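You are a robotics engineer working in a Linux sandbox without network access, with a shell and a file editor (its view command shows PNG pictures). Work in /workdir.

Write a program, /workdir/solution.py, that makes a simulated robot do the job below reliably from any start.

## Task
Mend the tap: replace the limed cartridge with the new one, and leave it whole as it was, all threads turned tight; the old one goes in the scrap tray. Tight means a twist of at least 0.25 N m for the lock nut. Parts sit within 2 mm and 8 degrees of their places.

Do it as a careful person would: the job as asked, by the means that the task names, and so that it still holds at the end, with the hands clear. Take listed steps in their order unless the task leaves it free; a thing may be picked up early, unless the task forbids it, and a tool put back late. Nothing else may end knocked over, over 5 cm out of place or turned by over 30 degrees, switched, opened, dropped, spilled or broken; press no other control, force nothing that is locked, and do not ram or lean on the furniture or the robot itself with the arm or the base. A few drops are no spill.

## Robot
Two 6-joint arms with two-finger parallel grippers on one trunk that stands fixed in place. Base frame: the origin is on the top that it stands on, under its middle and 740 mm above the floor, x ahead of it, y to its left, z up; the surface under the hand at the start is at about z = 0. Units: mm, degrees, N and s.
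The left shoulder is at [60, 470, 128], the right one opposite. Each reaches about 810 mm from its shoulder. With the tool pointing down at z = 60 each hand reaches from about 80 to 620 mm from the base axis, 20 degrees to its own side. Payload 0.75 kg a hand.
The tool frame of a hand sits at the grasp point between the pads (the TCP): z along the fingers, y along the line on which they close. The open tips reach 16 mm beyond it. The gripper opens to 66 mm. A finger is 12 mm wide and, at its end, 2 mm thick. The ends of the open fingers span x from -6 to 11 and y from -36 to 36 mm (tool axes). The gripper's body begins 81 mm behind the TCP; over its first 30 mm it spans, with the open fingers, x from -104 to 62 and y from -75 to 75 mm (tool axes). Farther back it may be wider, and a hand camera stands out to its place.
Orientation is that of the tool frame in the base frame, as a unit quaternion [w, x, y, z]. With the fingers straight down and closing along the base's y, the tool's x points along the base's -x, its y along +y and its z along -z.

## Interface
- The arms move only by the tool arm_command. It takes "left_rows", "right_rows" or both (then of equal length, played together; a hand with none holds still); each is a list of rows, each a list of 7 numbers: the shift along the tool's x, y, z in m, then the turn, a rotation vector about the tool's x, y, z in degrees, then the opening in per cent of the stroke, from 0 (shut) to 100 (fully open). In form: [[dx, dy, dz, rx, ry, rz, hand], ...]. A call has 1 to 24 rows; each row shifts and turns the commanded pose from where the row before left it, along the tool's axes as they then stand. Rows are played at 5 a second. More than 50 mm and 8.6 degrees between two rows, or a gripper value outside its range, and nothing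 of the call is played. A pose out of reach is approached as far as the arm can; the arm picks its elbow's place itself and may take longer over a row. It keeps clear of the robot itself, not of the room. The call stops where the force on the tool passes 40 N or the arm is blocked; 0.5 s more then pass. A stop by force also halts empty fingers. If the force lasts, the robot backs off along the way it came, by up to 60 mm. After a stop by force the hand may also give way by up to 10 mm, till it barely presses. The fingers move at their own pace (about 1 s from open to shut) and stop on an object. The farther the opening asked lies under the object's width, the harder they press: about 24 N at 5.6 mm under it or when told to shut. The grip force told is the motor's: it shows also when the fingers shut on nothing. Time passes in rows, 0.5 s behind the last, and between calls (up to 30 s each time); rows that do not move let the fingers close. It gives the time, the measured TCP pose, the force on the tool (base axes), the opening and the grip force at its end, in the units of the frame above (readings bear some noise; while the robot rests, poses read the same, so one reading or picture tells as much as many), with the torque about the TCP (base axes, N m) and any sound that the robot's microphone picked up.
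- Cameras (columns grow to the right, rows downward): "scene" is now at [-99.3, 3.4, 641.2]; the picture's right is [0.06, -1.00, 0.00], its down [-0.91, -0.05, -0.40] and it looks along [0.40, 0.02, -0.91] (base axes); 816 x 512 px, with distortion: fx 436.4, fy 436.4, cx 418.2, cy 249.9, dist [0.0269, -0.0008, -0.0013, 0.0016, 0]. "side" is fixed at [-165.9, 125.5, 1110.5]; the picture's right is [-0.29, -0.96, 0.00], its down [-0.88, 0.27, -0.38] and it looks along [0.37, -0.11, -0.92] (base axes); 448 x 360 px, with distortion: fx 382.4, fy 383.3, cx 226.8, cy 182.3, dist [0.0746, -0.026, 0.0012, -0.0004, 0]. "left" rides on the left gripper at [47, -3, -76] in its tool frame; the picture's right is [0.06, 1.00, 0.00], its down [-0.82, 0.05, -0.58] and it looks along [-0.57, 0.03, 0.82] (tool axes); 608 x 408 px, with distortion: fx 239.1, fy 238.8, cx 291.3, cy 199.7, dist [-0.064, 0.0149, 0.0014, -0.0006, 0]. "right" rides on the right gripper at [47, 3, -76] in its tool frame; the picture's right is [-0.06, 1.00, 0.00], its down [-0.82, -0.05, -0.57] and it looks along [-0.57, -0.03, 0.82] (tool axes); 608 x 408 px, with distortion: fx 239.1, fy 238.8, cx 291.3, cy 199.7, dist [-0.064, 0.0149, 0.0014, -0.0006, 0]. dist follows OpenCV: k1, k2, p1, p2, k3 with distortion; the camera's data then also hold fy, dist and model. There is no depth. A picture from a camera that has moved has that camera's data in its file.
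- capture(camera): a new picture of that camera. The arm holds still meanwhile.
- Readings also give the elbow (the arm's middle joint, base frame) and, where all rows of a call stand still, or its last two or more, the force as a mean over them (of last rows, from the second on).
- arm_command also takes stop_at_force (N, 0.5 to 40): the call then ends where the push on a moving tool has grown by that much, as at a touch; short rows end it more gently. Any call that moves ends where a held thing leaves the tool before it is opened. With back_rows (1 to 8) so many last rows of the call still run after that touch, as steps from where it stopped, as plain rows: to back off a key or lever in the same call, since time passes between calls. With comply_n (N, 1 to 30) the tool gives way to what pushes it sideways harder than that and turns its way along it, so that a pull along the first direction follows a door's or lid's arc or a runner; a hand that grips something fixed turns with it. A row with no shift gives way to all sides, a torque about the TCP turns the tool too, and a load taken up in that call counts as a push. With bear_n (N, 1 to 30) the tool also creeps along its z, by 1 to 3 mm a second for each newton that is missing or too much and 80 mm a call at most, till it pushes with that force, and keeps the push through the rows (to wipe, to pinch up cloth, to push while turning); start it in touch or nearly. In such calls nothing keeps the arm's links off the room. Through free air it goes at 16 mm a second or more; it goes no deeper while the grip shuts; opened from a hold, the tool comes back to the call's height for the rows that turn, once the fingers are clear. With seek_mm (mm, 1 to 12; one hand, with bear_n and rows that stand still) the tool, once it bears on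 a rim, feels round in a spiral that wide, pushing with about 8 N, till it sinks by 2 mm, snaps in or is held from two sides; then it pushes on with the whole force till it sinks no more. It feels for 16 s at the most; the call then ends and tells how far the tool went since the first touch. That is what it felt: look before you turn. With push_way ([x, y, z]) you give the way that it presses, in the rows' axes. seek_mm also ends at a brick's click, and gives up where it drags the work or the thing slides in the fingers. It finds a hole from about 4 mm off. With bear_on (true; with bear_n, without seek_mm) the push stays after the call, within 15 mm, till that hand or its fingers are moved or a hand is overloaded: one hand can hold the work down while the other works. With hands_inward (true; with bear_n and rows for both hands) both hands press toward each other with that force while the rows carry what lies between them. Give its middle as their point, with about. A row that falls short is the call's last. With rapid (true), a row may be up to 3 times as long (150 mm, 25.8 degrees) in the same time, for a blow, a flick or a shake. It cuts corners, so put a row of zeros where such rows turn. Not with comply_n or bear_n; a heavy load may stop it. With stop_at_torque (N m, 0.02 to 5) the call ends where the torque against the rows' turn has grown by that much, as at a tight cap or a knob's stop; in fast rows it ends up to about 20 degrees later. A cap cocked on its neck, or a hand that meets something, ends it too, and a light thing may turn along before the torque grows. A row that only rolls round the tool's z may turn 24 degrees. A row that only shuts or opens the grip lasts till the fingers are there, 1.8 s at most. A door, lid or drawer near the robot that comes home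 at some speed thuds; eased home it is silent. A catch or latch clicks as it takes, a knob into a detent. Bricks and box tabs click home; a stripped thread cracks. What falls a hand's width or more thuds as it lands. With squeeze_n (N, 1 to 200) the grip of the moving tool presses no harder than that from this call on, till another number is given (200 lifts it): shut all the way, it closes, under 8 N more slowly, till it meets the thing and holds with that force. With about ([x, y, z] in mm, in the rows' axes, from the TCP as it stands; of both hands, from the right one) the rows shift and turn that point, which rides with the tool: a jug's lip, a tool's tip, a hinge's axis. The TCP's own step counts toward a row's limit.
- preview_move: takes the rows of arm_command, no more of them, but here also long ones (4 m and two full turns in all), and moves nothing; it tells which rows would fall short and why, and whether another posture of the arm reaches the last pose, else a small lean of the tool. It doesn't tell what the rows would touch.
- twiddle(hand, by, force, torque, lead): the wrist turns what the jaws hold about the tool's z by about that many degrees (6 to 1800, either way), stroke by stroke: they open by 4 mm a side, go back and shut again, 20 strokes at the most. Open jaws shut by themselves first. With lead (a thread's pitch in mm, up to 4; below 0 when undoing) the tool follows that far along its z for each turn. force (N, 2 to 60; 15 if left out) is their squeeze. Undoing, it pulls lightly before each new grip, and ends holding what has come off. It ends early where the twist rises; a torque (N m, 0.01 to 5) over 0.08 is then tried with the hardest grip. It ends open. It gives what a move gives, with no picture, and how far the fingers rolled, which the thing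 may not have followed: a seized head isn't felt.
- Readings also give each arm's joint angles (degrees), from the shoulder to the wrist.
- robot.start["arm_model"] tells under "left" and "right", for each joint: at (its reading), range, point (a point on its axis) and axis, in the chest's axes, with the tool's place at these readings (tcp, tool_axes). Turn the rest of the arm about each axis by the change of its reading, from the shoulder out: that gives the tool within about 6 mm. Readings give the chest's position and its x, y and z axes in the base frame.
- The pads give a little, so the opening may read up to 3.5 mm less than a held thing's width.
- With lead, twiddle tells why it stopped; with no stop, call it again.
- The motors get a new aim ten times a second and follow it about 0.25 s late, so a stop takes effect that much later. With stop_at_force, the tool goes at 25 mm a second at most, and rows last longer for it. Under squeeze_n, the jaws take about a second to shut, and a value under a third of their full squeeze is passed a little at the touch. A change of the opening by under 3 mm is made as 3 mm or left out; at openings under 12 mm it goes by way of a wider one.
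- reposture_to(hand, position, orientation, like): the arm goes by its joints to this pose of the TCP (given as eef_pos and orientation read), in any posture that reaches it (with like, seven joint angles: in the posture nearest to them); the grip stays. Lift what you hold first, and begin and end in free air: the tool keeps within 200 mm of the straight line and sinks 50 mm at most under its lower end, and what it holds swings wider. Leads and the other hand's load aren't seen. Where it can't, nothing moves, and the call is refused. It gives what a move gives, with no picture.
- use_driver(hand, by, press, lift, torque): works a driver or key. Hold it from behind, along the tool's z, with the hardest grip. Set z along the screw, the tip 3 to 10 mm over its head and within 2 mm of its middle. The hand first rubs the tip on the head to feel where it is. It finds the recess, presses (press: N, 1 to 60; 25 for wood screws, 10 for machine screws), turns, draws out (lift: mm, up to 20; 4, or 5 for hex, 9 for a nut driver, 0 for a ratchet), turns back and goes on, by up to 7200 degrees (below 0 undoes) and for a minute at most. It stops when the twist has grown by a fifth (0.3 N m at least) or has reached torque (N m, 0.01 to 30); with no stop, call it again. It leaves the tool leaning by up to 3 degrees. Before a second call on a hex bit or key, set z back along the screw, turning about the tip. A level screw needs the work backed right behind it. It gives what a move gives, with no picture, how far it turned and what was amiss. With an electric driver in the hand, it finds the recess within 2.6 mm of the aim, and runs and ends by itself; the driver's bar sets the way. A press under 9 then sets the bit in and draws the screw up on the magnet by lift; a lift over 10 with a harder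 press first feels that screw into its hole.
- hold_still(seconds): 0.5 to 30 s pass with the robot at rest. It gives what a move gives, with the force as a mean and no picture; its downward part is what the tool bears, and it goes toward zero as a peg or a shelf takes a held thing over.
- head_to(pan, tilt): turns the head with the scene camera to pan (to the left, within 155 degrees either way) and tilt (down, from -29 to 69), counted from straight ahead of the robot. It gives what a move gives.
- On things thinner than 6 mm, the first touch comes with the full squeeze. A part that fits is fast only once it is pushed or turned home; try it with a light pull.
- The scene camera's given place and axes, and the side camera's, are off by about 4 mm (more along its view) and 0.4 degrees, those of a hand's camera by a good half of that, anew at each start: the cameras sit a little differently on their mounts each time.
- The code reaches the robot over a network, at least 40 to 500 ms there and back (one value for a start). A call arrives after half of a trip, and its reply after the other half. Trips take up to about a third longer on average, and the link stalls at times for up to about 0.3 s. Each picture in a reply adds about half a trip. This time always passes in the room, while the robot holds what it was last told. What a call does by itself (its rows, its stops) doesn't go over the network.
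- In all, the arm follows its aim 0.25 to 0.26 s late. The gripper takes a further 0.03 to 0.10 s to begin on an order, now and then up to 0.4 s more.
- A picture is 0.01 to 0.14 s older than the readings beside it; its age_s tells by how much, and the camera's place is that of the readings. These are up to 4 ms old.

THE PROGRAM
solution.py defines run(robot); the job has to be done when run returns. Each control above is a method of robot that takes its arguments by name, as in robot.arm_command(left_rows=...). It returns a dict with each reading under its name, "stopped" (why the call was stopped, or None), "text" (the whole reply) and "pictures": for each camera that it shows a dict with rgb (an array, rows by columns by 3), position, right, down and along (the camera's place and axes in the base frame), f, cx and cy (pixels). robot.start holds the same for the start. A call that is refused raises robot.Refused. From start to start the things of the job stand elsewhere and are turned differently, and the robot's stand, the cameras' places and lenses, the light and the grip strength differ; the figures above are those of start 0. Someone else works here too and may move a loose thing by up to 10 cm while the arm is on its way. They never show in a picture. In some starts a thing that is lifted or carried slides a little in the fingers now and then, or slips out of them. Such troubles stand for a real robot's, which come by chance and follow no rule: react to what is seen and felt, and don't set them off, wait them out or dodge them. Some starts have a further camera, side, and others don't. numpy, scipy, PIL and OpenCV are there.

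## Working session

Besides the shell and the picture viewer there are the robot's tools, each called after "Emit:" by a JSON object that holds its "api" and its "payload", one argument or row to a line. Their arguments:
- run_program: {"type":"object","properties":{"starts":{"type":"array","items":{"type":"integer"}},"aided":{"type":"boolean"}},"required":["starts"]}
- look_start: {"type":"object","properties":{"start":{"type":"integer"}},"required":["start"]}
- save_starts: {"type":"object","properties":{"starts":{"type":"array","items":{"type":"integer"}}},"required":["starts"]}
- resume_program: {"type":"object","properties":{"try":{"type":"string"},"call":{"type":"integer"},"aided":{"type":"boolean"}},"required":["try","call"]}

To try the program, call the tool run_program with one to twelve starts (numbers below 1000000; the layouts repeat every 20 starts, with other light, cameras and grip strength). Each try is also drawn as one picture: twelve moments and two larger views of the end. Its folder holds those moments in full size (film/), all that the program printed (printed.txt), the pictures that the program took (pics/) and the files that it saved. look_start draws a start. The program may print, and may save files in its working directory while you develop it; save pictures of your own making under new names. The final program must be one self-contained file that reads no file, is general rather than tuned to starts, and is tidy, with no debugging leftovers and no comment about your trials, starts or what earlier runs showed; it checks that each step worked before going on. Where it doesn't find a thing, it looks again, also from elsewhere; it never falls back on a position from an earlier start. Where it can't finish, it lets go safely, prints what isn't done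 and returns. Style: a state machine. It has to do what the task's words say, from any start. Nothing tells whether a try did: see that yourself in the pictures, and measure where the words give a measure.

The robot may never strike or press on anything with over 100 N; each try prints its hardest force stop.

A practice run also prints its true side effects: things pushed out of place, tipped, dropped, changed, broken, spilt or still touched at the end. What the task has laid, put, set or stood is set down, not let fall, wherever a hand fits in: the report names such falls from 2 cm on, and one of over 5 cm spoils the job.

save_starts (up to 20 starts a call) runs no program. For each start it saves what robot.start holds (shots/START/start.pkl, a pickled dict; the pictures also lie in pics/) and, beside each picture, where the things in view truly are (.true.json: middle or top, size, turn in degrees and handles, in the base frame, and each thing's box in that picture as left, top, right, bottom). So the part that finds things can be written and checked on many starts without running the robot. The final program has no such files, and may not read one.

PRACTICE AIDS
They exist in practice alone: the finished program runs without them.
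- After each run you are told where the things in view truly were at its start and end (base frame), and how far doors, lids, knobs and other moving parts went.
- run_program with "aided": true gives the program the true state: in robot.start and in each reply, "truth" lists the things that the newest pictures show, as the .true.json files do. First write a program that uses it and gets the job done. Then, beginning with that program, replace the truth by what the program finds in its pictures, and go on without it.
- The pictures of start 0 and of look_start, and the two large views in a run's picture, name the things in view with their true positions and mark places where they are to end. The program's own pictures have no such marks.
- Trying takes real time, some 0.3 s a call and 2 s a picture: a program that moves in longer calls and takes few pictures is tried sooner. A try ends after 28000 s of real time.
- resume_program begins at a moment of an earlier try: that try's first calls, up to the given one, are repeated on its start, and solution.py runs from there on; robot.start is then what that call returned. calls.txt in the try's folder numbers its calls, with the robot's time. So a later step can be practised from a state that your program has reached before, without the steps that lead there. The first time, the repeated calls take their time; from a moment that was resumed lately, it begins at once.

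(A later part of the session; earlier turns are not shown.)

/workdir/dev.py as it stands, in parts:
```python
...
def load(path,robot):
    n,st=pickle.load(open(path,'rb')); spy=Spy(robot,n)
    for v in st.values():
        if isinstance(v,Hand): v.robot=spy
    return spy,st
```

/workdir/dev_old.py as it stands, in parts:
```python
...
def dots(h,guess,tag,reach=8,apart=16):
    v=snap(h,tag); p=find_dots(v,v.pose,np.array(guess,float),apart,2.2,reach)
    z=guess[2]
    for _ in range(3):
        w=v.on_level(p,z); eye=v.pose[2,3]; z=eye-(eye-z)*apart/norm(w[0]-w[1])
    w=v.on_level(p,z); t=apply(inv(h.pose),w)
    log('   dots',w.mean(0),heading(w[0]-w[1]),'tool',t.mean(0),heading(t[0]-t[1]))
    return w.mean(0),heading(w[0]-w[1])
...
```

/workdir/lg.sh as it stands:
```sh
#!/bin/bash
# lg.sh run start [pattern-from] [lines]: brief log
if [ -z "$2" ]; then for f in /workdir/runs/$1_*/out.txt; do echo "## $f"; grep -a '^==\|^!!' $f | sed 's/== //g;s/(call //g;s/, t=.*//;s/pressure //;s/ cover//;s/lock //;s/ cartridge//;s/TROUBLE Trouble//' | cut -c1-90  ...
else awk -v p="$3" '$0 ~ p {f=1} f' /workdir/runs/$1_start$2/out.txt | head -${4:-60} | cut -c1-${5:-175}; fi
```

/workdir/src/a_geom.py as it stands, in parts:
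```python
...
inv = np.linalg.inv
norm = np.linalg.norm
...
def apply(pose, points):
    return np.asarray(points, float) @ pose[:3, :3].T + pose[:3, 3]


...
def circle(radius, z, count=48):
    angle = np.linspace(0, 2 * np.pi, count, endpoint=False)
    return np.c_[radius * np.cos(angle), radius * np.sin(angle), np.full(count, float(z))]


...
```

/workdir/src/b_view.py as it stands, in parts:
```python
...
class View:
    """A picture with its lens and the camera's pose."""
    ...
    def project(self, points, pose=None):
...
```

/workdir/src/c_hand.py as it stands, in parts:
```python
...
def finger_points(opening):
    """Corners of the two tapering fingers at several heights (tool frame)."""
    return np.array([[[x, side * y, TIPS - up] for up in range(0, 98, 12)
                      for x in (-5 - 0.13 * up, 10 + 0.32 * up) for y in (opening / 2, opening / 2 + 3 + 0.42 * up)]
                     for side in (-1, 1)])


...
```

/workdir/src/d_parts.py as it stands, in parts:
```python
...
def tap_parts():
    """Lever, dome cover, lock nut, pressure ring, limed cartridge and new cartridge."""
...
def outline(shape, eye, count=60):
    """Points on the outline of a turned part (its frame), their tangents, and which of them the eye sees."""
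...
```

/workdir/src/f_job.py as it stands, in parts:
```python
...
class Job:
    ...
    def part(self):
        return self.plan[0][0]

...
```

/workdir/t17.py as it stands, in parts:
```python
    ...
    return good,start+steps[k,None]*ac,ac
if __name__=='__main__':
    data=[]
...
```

```bash
cd /workdir; ./lg.sh 034
```

```text
## /workdir/runs/034_start0/out.txt
look_round lever 0;survey lever 0;pull lever 16;park lever 25;pull dome 31;park dome 39;!!  the hand was stopped on its way;recover dome 41;park dome 41;!!  the hand was stopped on its way;recover dome 43;park dome 43;!!  the hand was stopped on its way;recover dome 45;park dome 45;!!  the hand is held down;recover dome 51;unscrew nut 53;pull nut 91;park nut 97;pull ring 103;park ring 116;pull limed 122;scrap limed 130;fetch limed 138;scrap limed 157;fetch new 167;!!  the fingers missed the new;recover new 182;fetch new 184;fit new 198;!!  the new was not straight in the fingers;recover new 208;fetch new 209;!!  the fingers missed the new;recover new 247;fetch new 249;!!  the fingers missed the new;recover new 262;fetch new 264;!!  a place is out of reach;recover new 273;fetch new 275;!!  the fingers missed the new;recover new 289;fetch new 291;!!  the fingers missed the new;give_up new 305;
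## /workdir/runs/034_start12/out.txt
look_round lever 0;survey lever 0;pull lever 16;park lever 24;pull dome 30;park dome 38;unscrew nut 44;pull nut 83;park nut 91;pull ring 97;park ring 107;pull limed 113;scrap limed 121;fetch limed 129;scrap limed 143;fetch new 154;fit new 168;inspect new 181;fetch ring 184;!!  a place is out of reach;recover ring 194;fetch ring 196;!!  the ring is no longer there;recover ring 202;!!  a place is out of reach;recover ring 203;!!  a place is out of reach;recover ring 204;!!  a place is out of reach;recover ring 205;!!  a place is out of reach;recover ring 206;!!  a place is out of reach;give_up ring 207;!!  a place is out of reach;
## /workdir/runs/034_start13/out.txt
look_round lever 0;survey lever 0;pull lever 16;park lever 23;pull dome 29;park dome 37;unscrew nut 43;pull nut 80;park nut 89;pull ring 95;park ring 105;pull limed 111;scrap limed 120;fetch new 130;fit new 143;inspect new 155;fetch ring 158;fit ring 172;inspect ring 185;fetch nut 188;fit nut 202;inspect nut 213;tighten nut 216;fetch dome 259;fit dome 272;inspect dome 284;fetch lever 305;fit lever 319;inspect lever 329;finish  332;
## /workdir/runs/034_start9/out.txt
look_round lever 0;survey lever 0;pull lever 16;park lever 26;pull dome 32;park dome 41;unscrew nut 47;pull nut 84;park nut 93;pull ring 99;park ring 109;pull limed 117;scrap limed 128;fetch new 136;fit new 150;inspect new 163;fetch ring 166;fit ring 183;inspect ring 195;fetch nut 198;fit nut 211;inspect nut 220;tighten nut 223;!!  the nut does not screw home;recover nut 264;unscrew nut 266;pull nut 302;fit nut 309;inspect nut 320;!!  the nut is not down in its place;recover nut 370;pull nut 372;fit nut 379;inspect nut 388;!!  the nut is not down in its place;recover nut 440;pull nut 442;fit nut 449;inspect nut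 461;!!  the nut is not down in its place;recover nut 516;pull nut 518;fit nut 526;!!  the nut does not go on;recover nut 538;fit nut 538;!!  the nut does not go on;recover nut 549;fit nut 549;inspect nut 558;!!  the nut is not down in its place;give_up nut 617;
```

```bash
cd /workdir && ./lg.sh 034 12 '== fit new' 52; echo; ./lg.sh 034 0 '== park dome' 22 260
```

```text
== fit new cartridge (call 168, t=338)
 [169] l24  [-46.5 27.3 180.1][-0.7 0.4] y-127.0 F=[-2  3 -1] Mz=0.09 w=22.6  
 [170] l11  [-1.7 -0.8 179.9][-0.6 0.4] y-179.7 F=[-4  5 -3] Mz=0.05 w=22.6  
  [171] LOOK cartridge=[  2.2  -2.2 158. ]/-90.0
      sight_dots new cartridge: [0.7 0.2 61.1][0. 0.] y179.6
      cartridge_tilt [-0.6 0.2 61.1][1.2 -0.] y179.6
 [172] l2 sforce=9 [-0.5 -0.7 168.9][0.8 -0.] y179.7 F=[ 4 -5  1] Mz=-0.06 w=22.6  
 [173] l2 sforce=9 [0.1 -0. 162.4][1.4 -0.2] y179.7 F=[ 3 -4  1] Mz=-0.09 w=22.6  
 [174] l1 sforce=9 [-0.8 -0.3 159.2][1.4 -0.1] y-179.9 F=[1 0 1] Mz=-0.06 w=22.6  
 [175] l1 sforce=9 [-1. 0.7 153.9][1.3 -0.] y-179.9 F=[-1 -1  0] Mz=0.05 w=22.6  
 [176] l1  [-1. 0.8 153.5][1.2 0.2] y-179.9 F=[-3  5 -2] Mz=0.03 w=22.6  
 [177] l1  [-0.5 -0.3 154.6][1. -0.1] y179.6 F=[-3  4 -2] Mz=0.05 w=22.6  
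 [178] l1  [-0.9 0.3 154.7][0.9 0.1] y179.6 F=[ 3 -4  0] Mz=-0.01 w=22.6  
 [179] l18 bear_n=2 [-1. 0. 146.3][1.2 -0.5] y179.5 F=[ 2 -2  3] Mz=-0.04 w=22.6  
 [180] l2 bear_n=4 seek_mm=4 [-1.8 0. 115.2][0.9 -0.7] y179.6 F=[0 0 1] Mz=0.03 w=22.6 STOP row 2 (left hand): it sank and bears again, or is held  {'the left tool went since 
 [181] l1 opening=36.6 [-1.9 0. 115.2][0.9 -0.8] y179.7 F=[ 0 -2  0] Mz=0.01 w=36.7  
== inspect new cartridge (call 181, t=367)
 [182] l5  [-1.5 0.4 156.1][0.9 -0.7] y179.8 F=[-1  0 -2] Mz=0.02 w=36.7  
 [183] l2  [-0.2 -0.7 159.5][0. 0.] y-179.7 F=[-2  5 -2] Mz=-0.05 w=36.7  
  [184] LOOK cartridge=[ 3.2 -1.2 93. ]/-91.0
      sight_dots new cartridge: [0. -0.1 53.4][0. 0.] y-0.3
== fetch pressure ring (call 184, t=369)
 [185] l1 opening=66 [-0.4 -0.4 160.][-0.1 0.1] y-179.7 F=[-3  4 -2] Mz=-0.01 w=65.5  
 [186] l3  [0.4 -0.7 181.6][-0.1 0.1] y-179.6 F=[ 0  0 -2] Mz=-0.07 w=65.5  
 [187] l12  [92.4 313.9 180.1][-0.5 -1.3] y-179.1 F=[-4  1 -2] Mz=0.08 w=65.5  
  [188] LOOK pressure ring=[117.2 310.9   5. ]/-90.0
      sight_round pressure ring: None (0.58, 0.43, False)
 [189] l7  [97.2 311.7 181.][0. -0.3] y-150.0 F=[-4  2 -1] Mz=-0.07 w=65.5  
  [190] LOOK pressure ring=[117.2 310.9   5. ]/-90.0
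      sight_round pressure ring: [114.3 319.1 -15.9][0.2 2.3] y0.3 (0.61, 0.47, True)
 [191] l7  [112.8 319.6 182.3][-0.1 0.3] y-179.6 F=[-4 -1 -2] Mz=0.04 w=65.5  
 [192] l9 sforce=12 [114.8 320.1 50.][0.2 0.2] y-179.8 F=[ 0 -1  3] Mz=-0.01 w=65.5  
  [193] LOOK pressure ring=[117.2 310.9   5. ]/-90.0
      sight_round pressure ring: [117.2 321.2 -14.9][-0. 0.1] y0.3 (0.45, 0.52, True)
 [194] l1 opening=52 [114.4 319.7 49.1][0.2 0.2] y-179.8 F=[1 0 2] Mz=0.01 w=51.7  
!! TROUBLE Trouble a place is out of reach
== recover pressure ring (call 194, t=388)
 [195] l1 opening=65.7 [114. 319.7 48.9][0.1 0.2] y-179.8 F=[1 0 2] Mz=0.0 w=65.5  
 [196] l14  [112.2 319.8 180.9][0.2 -0.2] y-179.7 F=[-1 -2 -3] Mz=0.06 w=65.5  
== fetch pressure ring (call 196, t=392)
 [197] l1 opening=66 [111.9 319.9 181.8][0.2 -0.2] y-179.7 F=[ 0 -1 -2] Mz=0.04 w=65.5  
 [198] l2  [98.3 321.7 183.2][0.3 0.2] y-179.6 F=[4 1 1] Mz=-0.04 w=65.5  
  [199] LOOK pressure ring=[117.2 310.9   5. ]/-90.0
      sight_round pressure ring: [113.6 319.5 -12.6][0. 0.3] y0.3 (0.58, 0.49, True)
 [200] l2  [110.5 319.1 181.4][-0.4 -0.1] y-179.9 F=[-3  1 -2] Mz=0.08 w=65.5  
 [201] l9 sforce=12 [113.1 318.8 52.8][0.2 -0.2] y-179.8 F=[-1 -1  2] Mz=-0.03 w=65.5  
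  [202] LOOK pressure ring=[117.2 310.9   5. ]/-90.0
      sight_round pressure ring: None (0.47, 0.44, True)
!! TROUBLE Trouble the pressure ring is no longer there
== recover pressure ring (call 202, t=402)
 [203] l1 opening=79.5 [113. 318.8 52.3][0.2 -0.2] y-179.8 F=[0 1 2] Mz=-0.04 w=65.5  
!! TROUBLE Trouble a place is out of reach

== park dome cover (call 39, t=62)
  [40] LOOK dome cover=[  2.3  -1.1 171. ]/-90.0
      sight_round dome cover: [0.2 0.4 28.9][-0.6 -0.6] y-180.0 (0.69, 0.75, True)
 [41] l11  [118.7 255.4 179.8][-1.1 -0.4] y-179.9 F=[-4  0 -2] Mz=0.04 w=53.2  {'left hand out of reach, approached as far as the arm can': 'row 10 (row 10: joint 6 at its end (1 is at the shoulder); short by 8.0 mm and 0.0 degrees)'}
!! TROUBLE Trouble the hand was stopped on its way
== recover dome cover (call 41, t=65)
== park dome cover (call 41, t=65)
  [42] LOOK dome cover=[123.3 253.9 169. ]/-90.0
      sight_round dome cover: [0.1 0.4 28.9][-0.5 -0.6] y-180.0 (0.62, 0.77, True)
 [43] l2  [120.6 259.4 179.2][-0.9 0.3] y-180.0 F=[-5  1 -2] Mz=-0.06 w=53.2  {'left hand out of reach, approached as far as the arm can': 'row 1 (row 1: joint 6 at its end (1 is at the shoulder); short by 7.0 mm and 0.0 degrees)'}
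!! TROUBLE Trouble the hand was stopped on its way
== recover dome cover (call 43, t=66)
== park dome cover (call 43, t=66)
  [44] LOOK dome cover=[125.3 258.9 169. ]/-90.0
      sight_round dome cover: [0. 0.4 28.9][-0.4 -0.6] y-180.0 (0.62, 0.76, True)
 [45] l2  [121.2 261.7 180.3][-0.9 0.5] y-179.7 F=[-3  0 -2] Mz=0.03 w=53.2  {'left hand out of reach, approached as far as the arm can': 'row 1 (row 1: joint 6 at its end (1 is at the shoulder); short by 6.0 mm and 1.0 degrees)'}
!! TROUBLE Trouble the hand was stopped on its way
== recover dome cover (call 45, t=67)
== park dome cover (call 45, t=67)
  [46] LOOK dome cover=[126.3 260.9 170. ]/-90.0
      sight_round dome cover: [0.1 0.4 29.][-0.5 -0.6] y-180.0 (0.63, 0.79, True)
 [47] l2  [121.9 262.9 182.][-0.4 0.8] y-179.8 F=[ 1  0 -2] Mz=0.04 w=53.2  
```

```bash
cd /workdir && cat > sv.py <<'EOF'
"""sv.py run start n1 n2 ... : show sightings (crop round the result/guess)"""
from dev import *
import sys
def sights(d):
    out=[]
    with open(d+'/sights.pkl','rb') as f:
        while True:
            try: out.append(pickle.load(f))
            except EOFError: return out
def snapv(d,n):
    s=pickle.load(open(f'{d}/snap_{n:03d}.pkl','rb')); v=View(s['pic'],s['pose']); v.s=s
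    for finger in finger_points(s['width'] - 2):
        corners = v.project(finger[finger[:, 2] > -60], s['mount']); cv2.fillConvexPoly(v.free, cv2.convexHull(corners.astype(np.int32)), 0)
    return v
PARTS={p.name:p for p in tap_parts()}
def tile(v,cam,part,poses,size=400,txt='',half=None):
    c=v.project(apply(poses[0],[0,0,part.height/2]),cam); e=norm(v.project(apply(poses[0],circle(part.radius,part.height/2)),cam)-c,axis=1).max()
    h=half or e*1.7; k=size/(2*h); M=np.array([[k,0,size/2-k*c[0]],[0,k,size/2-k*c[1]]])
    im=cv2.warpAffine((255*(np.clip(v.rgb,0,255)/255)**.75).astype(np.uint8)[:,:,::-1],M,(size,size),flags=cv2.INTER_CUBIC)
    for pose,col in zip(poses,[(0,255,0),(0,0,255),(255,255,0)]):
        if pose is None: continue
        loc=inv(pose)@cam
        if part.shape: pts,_,seen=outline(part.shape,loc[:3,3]); pts=pts[seen]
        else: pts=np.vstack([[[0,part.dots[0]/2,part.dots[1]],[0,-part.dots[0]/2,part.dots[1]]],circle(part.radius,0)])
        for p in v.project(pts,loc): cv2.circle(im,tuple((M@[*p,1]).round().astype(int)),1,col,-1)
    cv2.putText(im,txt,(3,14),0,.5,(0,255,255),1); return im
def sheet(ims,cols=4,out='v/m.png'):
    ims=ims+[0*ims[0]]*(-len(ims)%cols); cv2.imwrite(out,np.vstack([np.hstack(ims[i:i+cols]) for i in range(0,len(ims),cols)]))
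if __name__=='__main__':
    d=f'runs/{sys.argv[1]}_start{sys.argv[2]}'; ns=list(map(int,sys.argv[3:])); ims=[]
    for name,n,cam,pn,a,k,r in sights(d):
        if n in ns: ims.append(tile(snapv(d,n),cam,PARTS[pn],[r,None] if r is not None else [a[0],a[0]],txt=f'{n} {pn}'))
    sheet(ims,min(4,len(ims)))
EOF
python3 sv.py 034 12 188 190 193 202; ./lg.sh 034 12 '== survey' 32 | grep calib; ./lg.sh 034 12 '== park pressure' 9
```

```text
      calibrate [234.9 119.6 0.][0. 0.] y0.3 off=[ 0.33  0.19 -0.06 -1.18  1.05 -0.95] mount=[ 1.73 -1.26 -0.98  0.11 -0.1  -0.13] res=0.093
      calibrate [235.4 120.7 0.][0. 0.] y0.3 off=[ 0.26 -0.58  0.95 -1.24  0.35 -0.97] mount=[ 1.74 -1.22 -0.99  0.13 -0.1  -0.13] res=0.118
      calibrate [234.6 124. 0.][0. 0.] y0.3 off=[ 0.18 -0.83  1.22 -1.14  0.65 -1.05] mount=[ 1.67 -1.52 -0.94 -0.07 -0.06 -0.13] res=0.204
      calibrate [233.4 120.5 0.][0. 0.] y0.4 off=[ 0.22 -0.2   0.49 -0.81  0.85 -0.95] mount=[ 1.68 -1.47 -0.95 -0.03 -0.07 -0.13] res=0.243
      calibrate [233.8 120.4 0.][0. 0.] y0.3 off=[-0.01  0.02  0.16 -0.66  1.12 -1.26] mount=[ 1.85 -1.46 -0.97 -0.03 -0.17 -0.14] res=0.205
      calibrate [234.3 120.4 0.][0. 0.] y0.3 off=[-0.06 -0.15  0.35 -0.68  0.94 -1.34] mount=[ 1.85 -1.49 -0.96 -0.05 -0.17 -0.14] res=0.205
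== park pressure ring (call 107, t=200)
  [108] LOOK pressure ring=[  2.2  -0.2 168. ]/-90.0
      sight_round pressure ring: [2. 0.1 19.2][-0.4 -0.2] y-180.0 (0.77, 0.93, True)
 [109] l12  [105.6 310.2 179.1][-0.9 -0.9] y-179.3 F=[-4  0 -2] Mz=0.09 w=33.8  
 [110] l10 sforce=12 [111.6 312.5 32.2][-0.2 -0.1] y-179.6 F=[1 1 2] Mz=-0.05 w=33.8  
 [111] l10 bear_n=2 [111.6 312.3 23.7][-0.2 -0.1] y-179.6 F=[0 0 4] Mz=0.02 w=33.8  
 [112] l1 opening=52 [110.5 312.3 22.7][-0.6 -0.] y-179.7 F=[-1  0  1] Mz=0.08 w=51.9  
 [113] l17  [108.2 311.8 181.4][-0.2 0.1] y-179.8 F=[ 0  0 -2] Mz=-0.05 w=51.9  
== pull limed cartridge (call 113, t=219)
```

View /workdir/v/m.png

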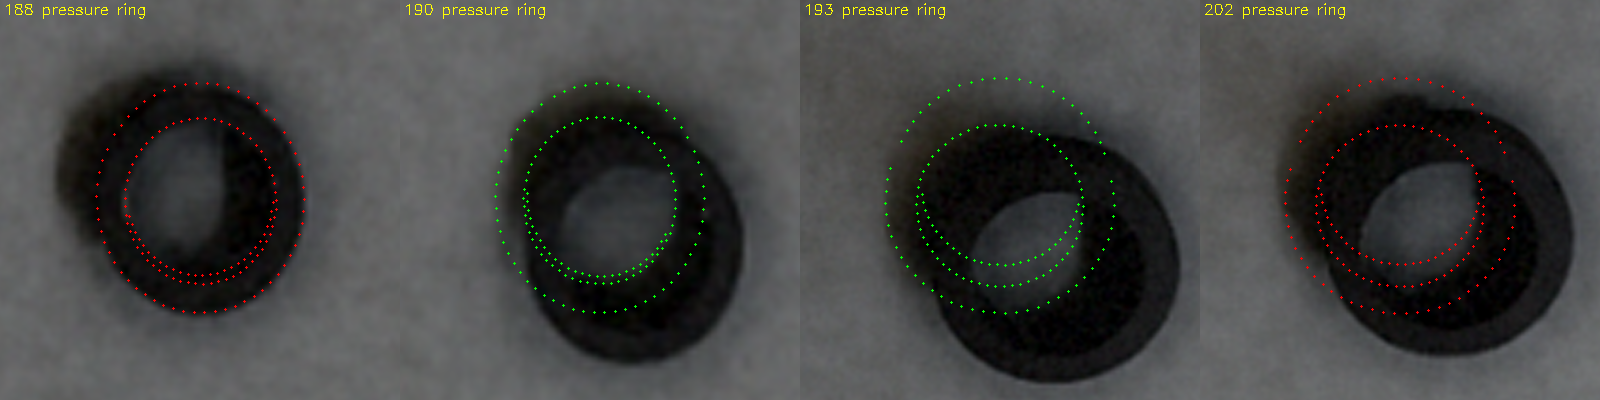

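```bash
cd /workdir && ./lg.sh 034 0 '== fetch new' 75 150
```

```text
== fetch new cartridge (call 167, t=265)
 [168] l1 opening=66 [78. 298. 284.9][-1.1 -0.8] y-44.4 F=[1 0 1] Mz=-0.02 w=65.8  
 [169] l24  [23.1 126.4 199.7][-0.5 0.8] y-153.0 F=[ 1 -1  2] Mz=0.04 w=65.8  
 [170] l7  [8.7 84.8 177.8][-0.3 0.9] y-179.9 F=[-3  3 -2] Mz=0.07 w=65.8  
  [171] LOOK cartridge=[40.3 85.5 40. ]/58.0
      sight_dots new cartridge: [42.6 80.2 -21.5][0. 0.] y64.1
 [172] l11  [43.4 77.4 179.][-0.4 0.2] y-115.9 F=[-3  2 -2] Mz=-0.07 w=65.8  
 [173] l6 sforce=12 [43.3 76.8 99.3][0.1 0.1] y-115.8 F=[ 1 -2  2] Mz=0.02 w=65.8  
  [174] LOOK cartridge=[40.3 85.5 40. ]/58.0
      sight_dots new cartridge: [24.5 76.8 -35.1][0. 0.] y-129.9
 [175] l1 opening=40.6 [43.1 77. 97.3][0.2 -0.] y-115.8 F=[1 0 1] Mz=-0.03 w=40.8  
 [176] l24 sforce=12 [35.4 81.3 73.5][0.7 0.2] y-20.9 F=[-2  2  1] Mz=0.03 w=40.9 STOP row 18 (left hand): the force on the tool changed by as {'stopp
 [177] l12 sforce=12 [24.7 80.2 52.1][-0.4 0.5] y39.8 F=[-1  0 -3] Mz=0.04 w=40.8 STOP row 12 (left hand): the force on the tool changed by as {'stopp
 [178] l2 sforce=12 [23.7 79.7 46.5][-0.4 0.7] y50.1 F=[1 0 2] Mz=-0.04 w=40.8  
  [179] LOOK cartridge=[33.3 82.5 40. ]/99.0
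      sight_dots new cartridge: None
 [180] l2 sforce=12 [25.3 78.7 32.7][-0.1 0.2] y50.3 F=[ 0 -2  2] Mz=0.08 w=40.8  
 [181] l1  [25. 78.6 27.][-0.2 0.1] y50.1 F=[ 1 -1  2] Mz=0.06 w=40.8  
 [182] l1 opening=0 [24.7 78. 27.][-0.3 -0.1] y50.1 F=[0 0 0] Mz=0.02 w=35.1  
!! TROUBLE Trouble the fingers missed the new cartridge
== recover new cartridge (call 182, t=344)
 [183] l1 opening=49.1 [25. 78. 26.9][-0.1 -0.1] y50.0 F=[-1  0  0] Mz=0.02 w=49.1  
 [184] l16  [23.8 80. 180.3][0.2 -0.] y50.4 F=[ 0  0 -4] Mz=0.04 w=49.1  
== fetch new cartridge (call 184, t=349)
 [185] l1 opening=66 [23.3 79.8 181.4][0. -0.] y50.1 F=[-1  0 -4] Mz=0.06 w=66.0  
 [186] l2  [37. 91.9 182.8][0.1 -0.1] y50.0 F=[-3  3 -2] Mz=0.03 w=66.0  
  [187] LOOK cartridge=[31.3 83.5 40. ]/97.0
      sight_dots new cartridge: [22.7 85.6 9.8][0. 0.] y-107.4
 [188] l6  [23.6 86.6 182.6][0.3 -0.1] y72.2 F=[ 4 -3  2] Mz=-0.07 w=66.0  
 [189] l4 sforce=12 [24.1 86.1 127.6][-0.2 -0.] y72.9 F=[0 0 2] Mz=0.05 w=66.0  
  [190] LOOK cartridge=[31.3 83.5 40. ]/97.0
      sight_dots new cartridge: [21.8 81.7 11.4][0. 0.] y-89.2
 [191] l1 opening=40.6 [23.8 86.3 126.5][-0.4 0.2] y73.1 F=[0 0 0] Mz=-0.04 w=41.0  
 [192] l4 sforce=12 [21.2 81.5 95.2][-0.1 0.] y90.3 F=[1 0 2] Mz=-0.05 w=41.0  
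  [193] LOOK cartridge=[31.3 83.5 40. ]/97.0
      sight_dots new cartridge: [22.8 80.6 6.3][0. 0.] y-71.9
 [194] l3 sforce=12 [22.8 82.8 74.5][-0.2 0.2] y108.6 F=[2 0 3] Mz=-0.05 w=41.0  
 [195] l1  [21.5 82.9 68.4][0.2 -0.1] y108.1 F=[ 1 -1  2] Mz=0.07 w=41.0  
 [196] l1  [21.4 82.7 66.6][-0.2 0.3] y107.9 F=[-4  3 -1] Mz=0.05 w=41.0  
 [197] l1 opening=0 [22.2 82.5 67.1][0. 0.2] y107.8 F=[ 2 -1  1] Mz=-0.09 w=21.7  
 [198] l12  [21.6 83.4 180.1][0.1 0.3] y107.7 F=[ 0  1 -3] Mz=0.04 w=21.3  
== fit new cartridge (call 198, t=367)
 [199] l24  [9.6 39. 182.7][-0.1 0.5] y-42.6 F=[-3  3 -3] Mz=0.04 w=21.3  
 [200] l23  [-0.5 -0.1 183.6][-0.1 0.5] y179.6 F=[-2  4 -2] Mz=0.06 w=21.2  
  [201] LOOK cartridge=[  1.3  -2.5 157. ]/167.0
      sight_dots new cartridge: [13.4 2.7 50.7][0. 0.] y110.5
      cartridge_tilt [8.8 15.1 49.3][4.3 -11.5] y110.5
 [202] l24  [52.9 48.7 184.1][6.4 -1.2] y-28.4 F=[ 4 -4  1] Mz=-0.06 w=21.2  
 [203] l23  [99.6 95.4 184.][12.2 -0.8] y111.1 F=[ 4 -4  1] Mz=-0.03 w=21.2  
 [204] l9 sforce=12 [102.6 94.5 69.1][13.1 -0.4] y110.9 F=[0 0 0] Mz=0.02 w=21.1 STOP row 9 (left hand): the force on the tool changed by as  {'stoppe
 [205] l1 sforce=12 [103. 94.5 68.7][12.9 -0.7] y110.9 F=[-2  1 12] Mz=0.05 w=21.1  
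 [206] l10 bear_n=2 [102. 96.8 68.6][12.5 -0.2] y111.0 F=[ 2 -2  4] Mz=0.01 w=21.0  
 [207] l1 opening=40.6 [100. 97.1 67.1][12.1 -0.3] y111.1 F=[ 2 -2  1] Mz=0.01 w=41.0  
 [208] l12  [98.8 99.2 181.8][12.5 -0.2] y111.2 F=[-1  0 -3] Mz=0.05 w=41.0  
!! TROUBLE Trouble the new cartridge was not straight in the fingers
== recover new cartridge (call 208, t=402)
 [209] l1 opening=55 [98.7 98.8 182.5][12.5 -0.4] y111.3 F=[-1  0 -3] Mz=0.02 w=55.0  
== fetch new cartridge (call 209, t=404)
 [210] l1 opening=66 [98.9 98.3 182.9][12.6 -0.5] y111.4 F=[-1  0 -2] Mz=0.05 w=66.0  
 [211] l24  [91.4 91.1 183.][6.6 -0.2] y-30.9 F=[-4  3 -2] Mz=0.05 w=66.0  
 [212] l24  [83.9 83.2 183.8][0.3 0.] y-173.9 F=[-3  2 -1] Mz=0.07 w=66.0  
 [213] l2  [83.2 82.9 183.9][-0.1 -0.2] y179.9 F=[-4  3 -2] Mz=0.06 w=66.0  
  [214] LOOK cartridge=[151.3 127.5  18. ]/176.0
      sight_dots new cartridge: None
      find_blue_cartridge [141.16 112.95   0.  ] 0.32201793789863586
 [215] l3  [121.1 112.4 181.8][-0.3 0.] y180.0 F=[-4  2 -2] Mz=0.09 w=66.0  
  [216] LOOK cartridge=[151.3 127.5  18. ]/176.0
      sight_dots new cartridge: None
      find_blue_cartridge [143.12 110.39   0.  ] 0.40807533264160156
 [217] l4  [165.8 82. 181.8][0.1 -0.2] y179.8 F=[-5  3 -2] Mz=0.04 w=66.0  
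  [218] LOOK cartridge=[151.3 127.5  18. ]/176.0
      sight_dots new cartridge: None
      find_blue_cartridge [139.77 114.01   0.  ] 0.39933469891548157
 [219] l7  [-0.9 85.2 183.9][0.7 0.] y179.7 F=[ 4 -2  2] Mz=-0.04 w=66.0  
  [220] LOOK cartridge=[151.3 127.5  18. ]/176.0
```

```bash
cd /workdir && python3 sv.py 034 0 171 174 187 190 193 201 179 214
```

```text
(no output)
```

View /workdir/v/m.png

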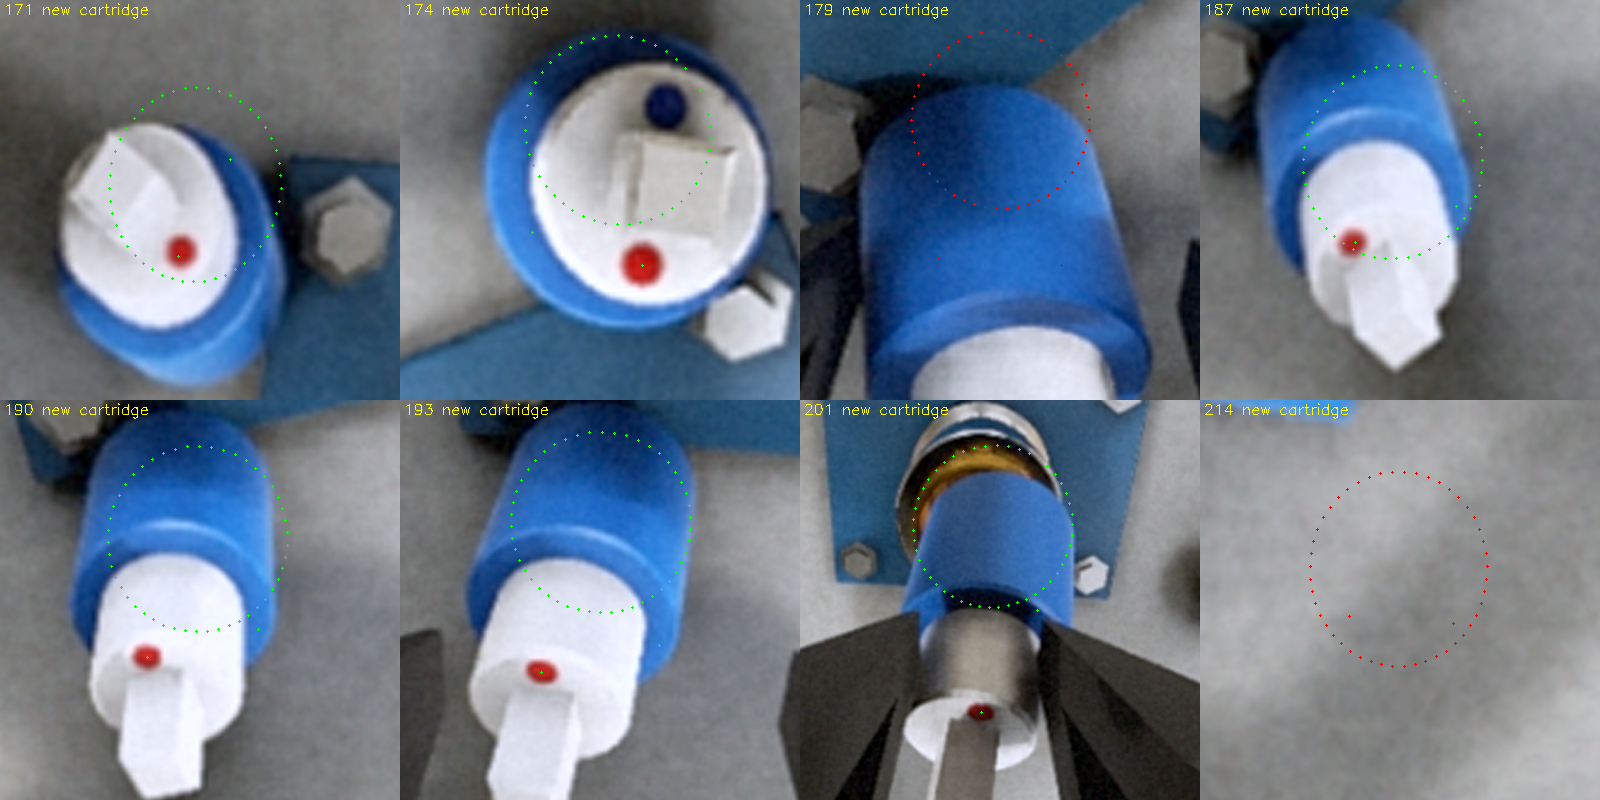

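```bash
cd /workdir && ./lg.sh 034 9 '== fit lock' 78 150; ./lg.sh 034 13 '== fit lock' 24 150
```

```text
== fit lock nut (call 211, t=479)
 [212] l7  [0.7 1.1 183.6][0.7 0.3] y-179.9 F=[ 4 -5  1] Mz=-0.03 w=46.7  
  [213] LOOK lock nut=[  5.7   4.1 176. ]/-32.0
      sight_round lock nut: [2.9 0. 22.1][0.2 0.1] y-180.0 (0.76, 0.86, True)
 [214] l9 sforce=9 [-2.9 -2.3 142.8][0.5 -0.3] y-179.6 F=[ 0 -1  1] Mz=-0.03 w=46.7  
 [215] l3 sforce=9 [-2. 0.6 131.][0.2 -0.3] y-179.7 F=[ 0 -1  1] Mz=0.04 w=46.7  
 [216] l2 sforce=9 [-4.7 0.1 121.4][0.4 -0.] y179.4 F=[0 0 2] Mz=-0.06 w=46.7  
 [217] l1 sforce=9 [-2.1 1.4 117.4][0.1 0.1] y-180.0 F=[0 0 1] Mz=0.02 w=46.7  
 [218] l1 sforce=9 [-2.8 -0.3 113.3][0.1 -0.2] y-179.5 F=[ 1 -1  0] Mz=0.02 w=46.7  
 [219] l8 bear_n=2 [-3.5 0.1 112.2][0. -0.2] y-179.6 F=[ 1 -1 -1] Mz=0.01 w=46.7  
 [220] l1 opening=61 [-3.8 0.5 112.1][-0. -0.1] y-179.6 F=[ 0 -1  0] Mz=0.04 w=60.6  
== inspect lock nut (call 220, t=493)
 [221] l5  [-5.3 2.1 145.1][-0.5 0.6] y-179.7 F=[ 0  0 -3] Mz=-0.03 w=60.6  
 [222] l2  [0.9 0.1 153.5][0.1 0.1] y179.7 F=[-2  2 -2] Mz=0.0 w=60.6  
  [223] LOOK lock nut=[ 1.7  3.1 97. ]/-33.0
      sight_round lock nut: [0.2 0.3 82.9][-0.3 -0.1] y0.0 (0.74, 0.67, True)
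== tighten lock nut (call 223, t=496)
 [224] l1 opening=65 [1.7 -1. 153.9][0.3 -0.3] y179.7 F=[ 1  0 -1] Mz=0.03 w=64.8  
 [225] l24  [1.4 -1.1 153.][0.3 -0.4] y-38.0 F=[-1  0  1] Mz=-0.04 w=64.8  
 [226] l21  [-0.6 -2.7 147.1][-0.3 0.2] y85.9 F=[0 0 2] Mz=-0.08 w=64.8  
 [227] l5 sforce=12 [2.2 -0.2 112.8][0.2 0.] y86.6 F=[ 0 -1  3] Mz=-0.01 w=64.8  
 [228] l1  [-0.5 1. 104.7][-0. 0.] y86.0 F=[0 0 3] Mz=0.05 w=64.8  
 [229] l1  [-1.4 0.4 103.9][-0.1 0.1] y86.5 F=[-2  4 -1] Mz=-0.08 w=64.8  
 [230] l1  [0.4 -0.4 106.3][-0. -0.] y86.3 F=[-1  0 -3] Mz=0.05 w=64.8  
 [231] l1 opening=0 [0.3 -0.9 106.7][-0. -0.1] y86.4 F=[ 1 -1  0] Mz=0.0 w=46.7  
 [232] l23 bear_n=2 storque=0.25 [1.2 0.3 105.2][0.2 -0.] y176.5 F=[-1  2 10] Mz=0.05 w=46.7  
 [233] l1 opening=65 [2.5 -2.5 104.8][0.5 -0.9] y176.4 F=[ 0 -1  2] Mz=-0.06 w=64.8  
 [234] l12  [1.1 -2. 103.4][0.2 -0.5] y85.6 F=[0 0 1] Mz=-0.07 w=64.8  
 [235] l1 opening=65 [1. -2.1 103.3][0.2 -0.5] y85.9 F=[1 0 2] Mz=-0.07 w=64.8  
 [236] l1  [0.6 -0. 104.6][0.2 0.] y87.0 F=[ 0 -2 -2] Mz=0.02 w=64.8  
 [237] l1 opening=0 [0.2 -0.1 105.][0.2 0.] y87.0 F=[1 0 3] Mz=0.0 w=46.7  
 [238] l23 bear_n=2 storque=0.25 [0.1 0.1 103.8][0.2 -0.1] y177.5 F=[-1  2  5] Mz=0.09 w=46.7  
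 [239] l1 opening=65 [1.3 -0.7 103.5][0.6 -0.2] y177.2 F=[1 0 1] Mz=0.08 w=64.8  
 [240] l12  [0.7 -1. 102.1][0.5 -0.3] y85.2 F=[ 2 -2  1] Mz=-0.05 w=64.8  
 [241] l1 opening=65 [0.6 -1.1 101.8][0.5 -0.3] y85.6 F=[ 3 -3  1] Mz=-0.06 w=64.8  
 [242] l1  [0.7 0.4 104.6][-0.1 0.2] y86.5 F=[-1  2 -2] Mz=-0.09 w=64.8  
 [243] l1 opening=0 [0.3 -0.6 104.8][-0.2 -0.1] y86.6 F=[-1  1  2] Mz=-0.01 w=46.7  
 [244] l23 bear_n=2 storque=0.25 [0.8 0.3 103.7][-0. 0.2] y177.4 F=[-1  1  5] Mz=0.09 w=46.7  
 [245] l1 opening=65 [0.9 -1.4 103.4][-0. -0.2] y176.9 F=[-1  1  2] Mz=0.05 w=64.8  
 [246] l12  [1. -1. 101.9][-0.1 0.] y85.6 F=[0 0 1] Mz=0.0 w=64.8  
 [247] l1 opening=65 [1.1 -1. 101.9][-0.1 0.] y86.0 F=[0 0 0] Mz=-0.04 w=64.8  
 [248] l1  [-0.4 -0.6 103.1][-0. -0.] y86.5 F=[ 3 -4 -1] Mz=-0.07 w=64.8  
 [249] l1 opening=0 [0.2 -0.7 103.4][0.1 -0.2] y86.7 F=[ 2 -3  2] Mz=-0.01 w=46.7  
 [250] l23 bear_n=2 storque=0.25 [0.7 0.3 102.1][0.2 -0.3] y177.7 F=[0 1 5] Mz=0.16 w=46.7  
 [251] l1 opening=65 [0.9 0. 101.6][0.2 -0.3] y177.5 F=[0 0 2] Mz=0.04 w=64.8  
 [252] l12  [1.1 -1.3 101.2][0.3 -0.6] y85.2 F=[ 1 -1  1] Mz=-0.04 w=64.8  
 [253] l1 opening=65 [0.9 -1.1 101.][0.3 -0.6] y85.6 F=[ 2 -1  2] Mz=-0.05 w=64.8  
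 [254] l1  [-1.3 0.8 98.6][-0.3 0.5] y86.6 F=[-2  4 -1] Mz=-0.02 w=64.8  
 [255] l1  [-0.5 0.5 100.6][-0.1 0.4] y86.5 F=[-1  0 -4] Mz=0.07 w=64.8  
 [256] l1 opening=0 [0.1 0.1 101.1][-0. 0.3] y86.5 F=[ 0 -2 -1] Mz=0.06 w=46.7  
 [257] l23 bear_n=2 storque=0.25 [0.1 -1. 101.1][0.3 0.1] y74.4 F=[ 0 -2  1] Mz=-0.31 w=46.7 STOP row 3 (left hand): the torque grew by the amount ask
 [258] l1  [0.1 -0.8 101.1][0.1 0.1] y73.8 F=[ 0 -1  0] Mz=0.57 w=46.5  
 [259] l1  [0.2 -0.8 101.1][0.2 0.1] y73.7 F=[0 1 0] Mz=-0.1 w=46.5  
 [260] l1 opening=65 [-0.6 -0.1 101.2][0. 0.4] y73.8 F=[0 0 0] Mz=-0.07 w=64.6  
 [261] l6  [-0.6 0.8 150.9][0.2 -0.] y74.0 F=[ 0  0 -4] Mz=-0.04 w=64.6  
 [262] l24  [2.4 -0.1 153.5][0.3 -0.4] y-67.1 F=[-1  2 -1] Mz=0.04 w=64.6  
 [263] l20  [2.5 0.1 153.7][0.2 -0.3] y-179.6 F=[-2  3 -1] Mz=0.04 w=64.6  
  [264] LOOK lock nut=[ 1.7  3.1 93. ]/-48.0
      sight_round lock nut: [-3.5 -0.3 79.3][1.1 0.3] y0.0 (0.69, 0.51, True)
!! TROUBLE Trouble the lock nut does not screw home
== recover lock nut (call 264, t=593)
 [265] l1 opening=78.6 [2.7 -0.1 153.9][0.2 -0.3] y-179.6 F=[-3  3 -1] Mz=0.04 w=64.6  
 [266] l4  [2.1 0.8 181.5][0.1 -0.2] y-179.7 F=[ 0  0 -4] Mz=0.06 w=64.6  
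== unscrew lock nut (call 266, t=596)
 [267] l3  [-1. -1.6 160.][0.2 -0.3] y179.7 F=[ 0 -1  3] Mz=0.02 w=64.6  
  [268] LOOK lock nut=[ 1.7  3.1 93. ]/-48.0
      sight_dots limed cartridge: [-0.8 0. 53.6][0. 0.] y2.0
 [269] l1 opening=65 [-0.5 -1.5 159.6][0.2 -0.3] y179.6 F=[1 0 2] Mz=0.02 w=64.6  
 [270] l6  [0.9 1.3 148.9][-0.3 0.1] y146.4 F=[ 1 -2  2] Mz=0.06 w=64.6  
 [271] l6 sforce=12 [-0.8 -1.2 107.6][0.1 -0.2] y146.1 F=[ 1 -1  3] Mz=-0.05 w=64.6  
 [272] l1  [-0.2 -0.1 102.5][0. -0.2] y146.1 F=[ 0 -1  2] Mz=0.03 w=64.6  
 [273] l1 opening=0 [0.4 0.5 102.][0.2 -0.] y146.0 F=[ 1 -1  0] Mz=-0.04 w=46.5  
 [274] l10  [0.2 0. 102.2][0.4 -0.] y-174.6 F=[1 0 0] Mz=-0.15 w=46.5  
 [275] l17  [1.2 0.9 103.][0.3 0.1] y85.5 F=[ 1 -2  3] Mz=-0.12 w=46.5  
 [276] l1 opening=65 [0.3 0.5 103.][0.1 0.] y85.9 F=[ 0  1 -1] Mz=-0.04 w=64.6  
 [277] l14  [0.2 0.5 103.][0. -0.] y147.0 F=[0 1 0] Mz=0.04 w=64.6  
 [278] l1 opening=65 [0.2 0.4 103.][0. -0.] y146.7 F=[ 0  1 -1] Mz=0.03 w=64.6  
 [279] l1  [0.4 0. 103.][0.1 -0.1] y145.6 F=[-1  2 -1] Mz=0.04 w=64.6  
== fit lock nut (call 202, t=429)
 [203] l8  [-2.5 -0.5 180.][-0.6 -0.2] y-179.4 F=[-4  5 -3] Mz=0.08 w=46.5  
  [204] LOOK lock nut=[  2.3  -1.3 172. ]/-33.0
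      sight_round lock nut: [3.1 0.2 21.5][0.4 -0.1] y180.0 (0.76, 0.84, True)
 [205] l8 sforce=9 [-3.3 0.2 141.9][-0.2 0.7] y-179.3 F=[0 0 0] Mz=-0.02 w=46.5  
 [206] l3 sforce=9 [-3.4 0.6 126.8][0.5 0.2] y-179.9 F=[ 4 -4  0] Mz=0.04 w=46.5  
 [207] l2 sforce=9 [-3.1 1.6 121.9][0.3 -0.1] y-179.2 F=[0 1 1] Mz=-0.06 w=46.5  
 [208] l2 sforce=9 [-4.5 -0.3 115.6][0.3 0.4] y-179.7 F=[1 0 1] Mz=0.06 w=46.5  
 [209] l1  [-4.1 0.1 113.1][0.5 0.3] y-179.7 F=[ 4 -5  0] Mz=-0.02 w=46.5  
 [210] l1  [-2.5 0.5 114.][0.2 -0.] y-179.2 F=[-2  1 -4] Mz=0.07 w=46.5  
 [211] l1  [-3.2 0.6 112.8][0.4 0.1] y-179.6 F=[ 4 -6 -1] Mz=0.07 w=46.5  
 [212] l8 bear_n=2 [-3.3 -0.2 111.7][0.8 -0.3] y-179.7 F=[ 3 -3  2] Mz=0.01 w=46.5  
 [213] l1 opening=61 [-3.3 -0.3 111.6][0.8 -0.3] y-179.7 F=[ 3 -3  2] Mz=0.09 w=60.5  
== inspect lock nut (call 213, t=446)
 [214] l5  [-3.3 -0.3 150.8][0.8 -0.3] y-179.9 F=[ 1 -1 -3] Mz=0.06 w=60.5  
 [215] l2  [0.3 1.7 153.3][0.4 -0.4] y-179.5 F=[-3  4 -1] Mz=0.09 w=60.5  
  [216] LOOK lock nut=[ 2.3 -1.3 97. ]/-33.0
      sight_round lock nut: [0.7 -0.2 83.6][-0.1 -0.2] y0.5 (0.71, 0.66, True)
== tighten lock nut (call 216, t=449)
 [217] l1 opening=65 [1.1 0.8 152.8][0.1 -0.6] y-179.4 F=[-1  0  0] Mz=0.07 w=64.5  
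 [218] l24  [0.6 0.4 148.7][-0.1 0.2] y-37.3 F=[-2  4  0] Mz=-0.04 w=64.5  
 [219] l23  [1.2 -0.5 148.6][-0. 0.2] y99.5 F=[-3  3  0] Mz=-0.04 w=64.5  
 [220] l5 sforce=12 [0.8 -0.6 110.7][0.1 0.1] y99.7 F=[0 0 2] Mz=-0.04 w=64.5  
 [221] l1  [-1.2 -0.1 105.8][-0.3 -0.] y99.8 F=[1 0 1] Mz=-0.08 w=64.5  
```

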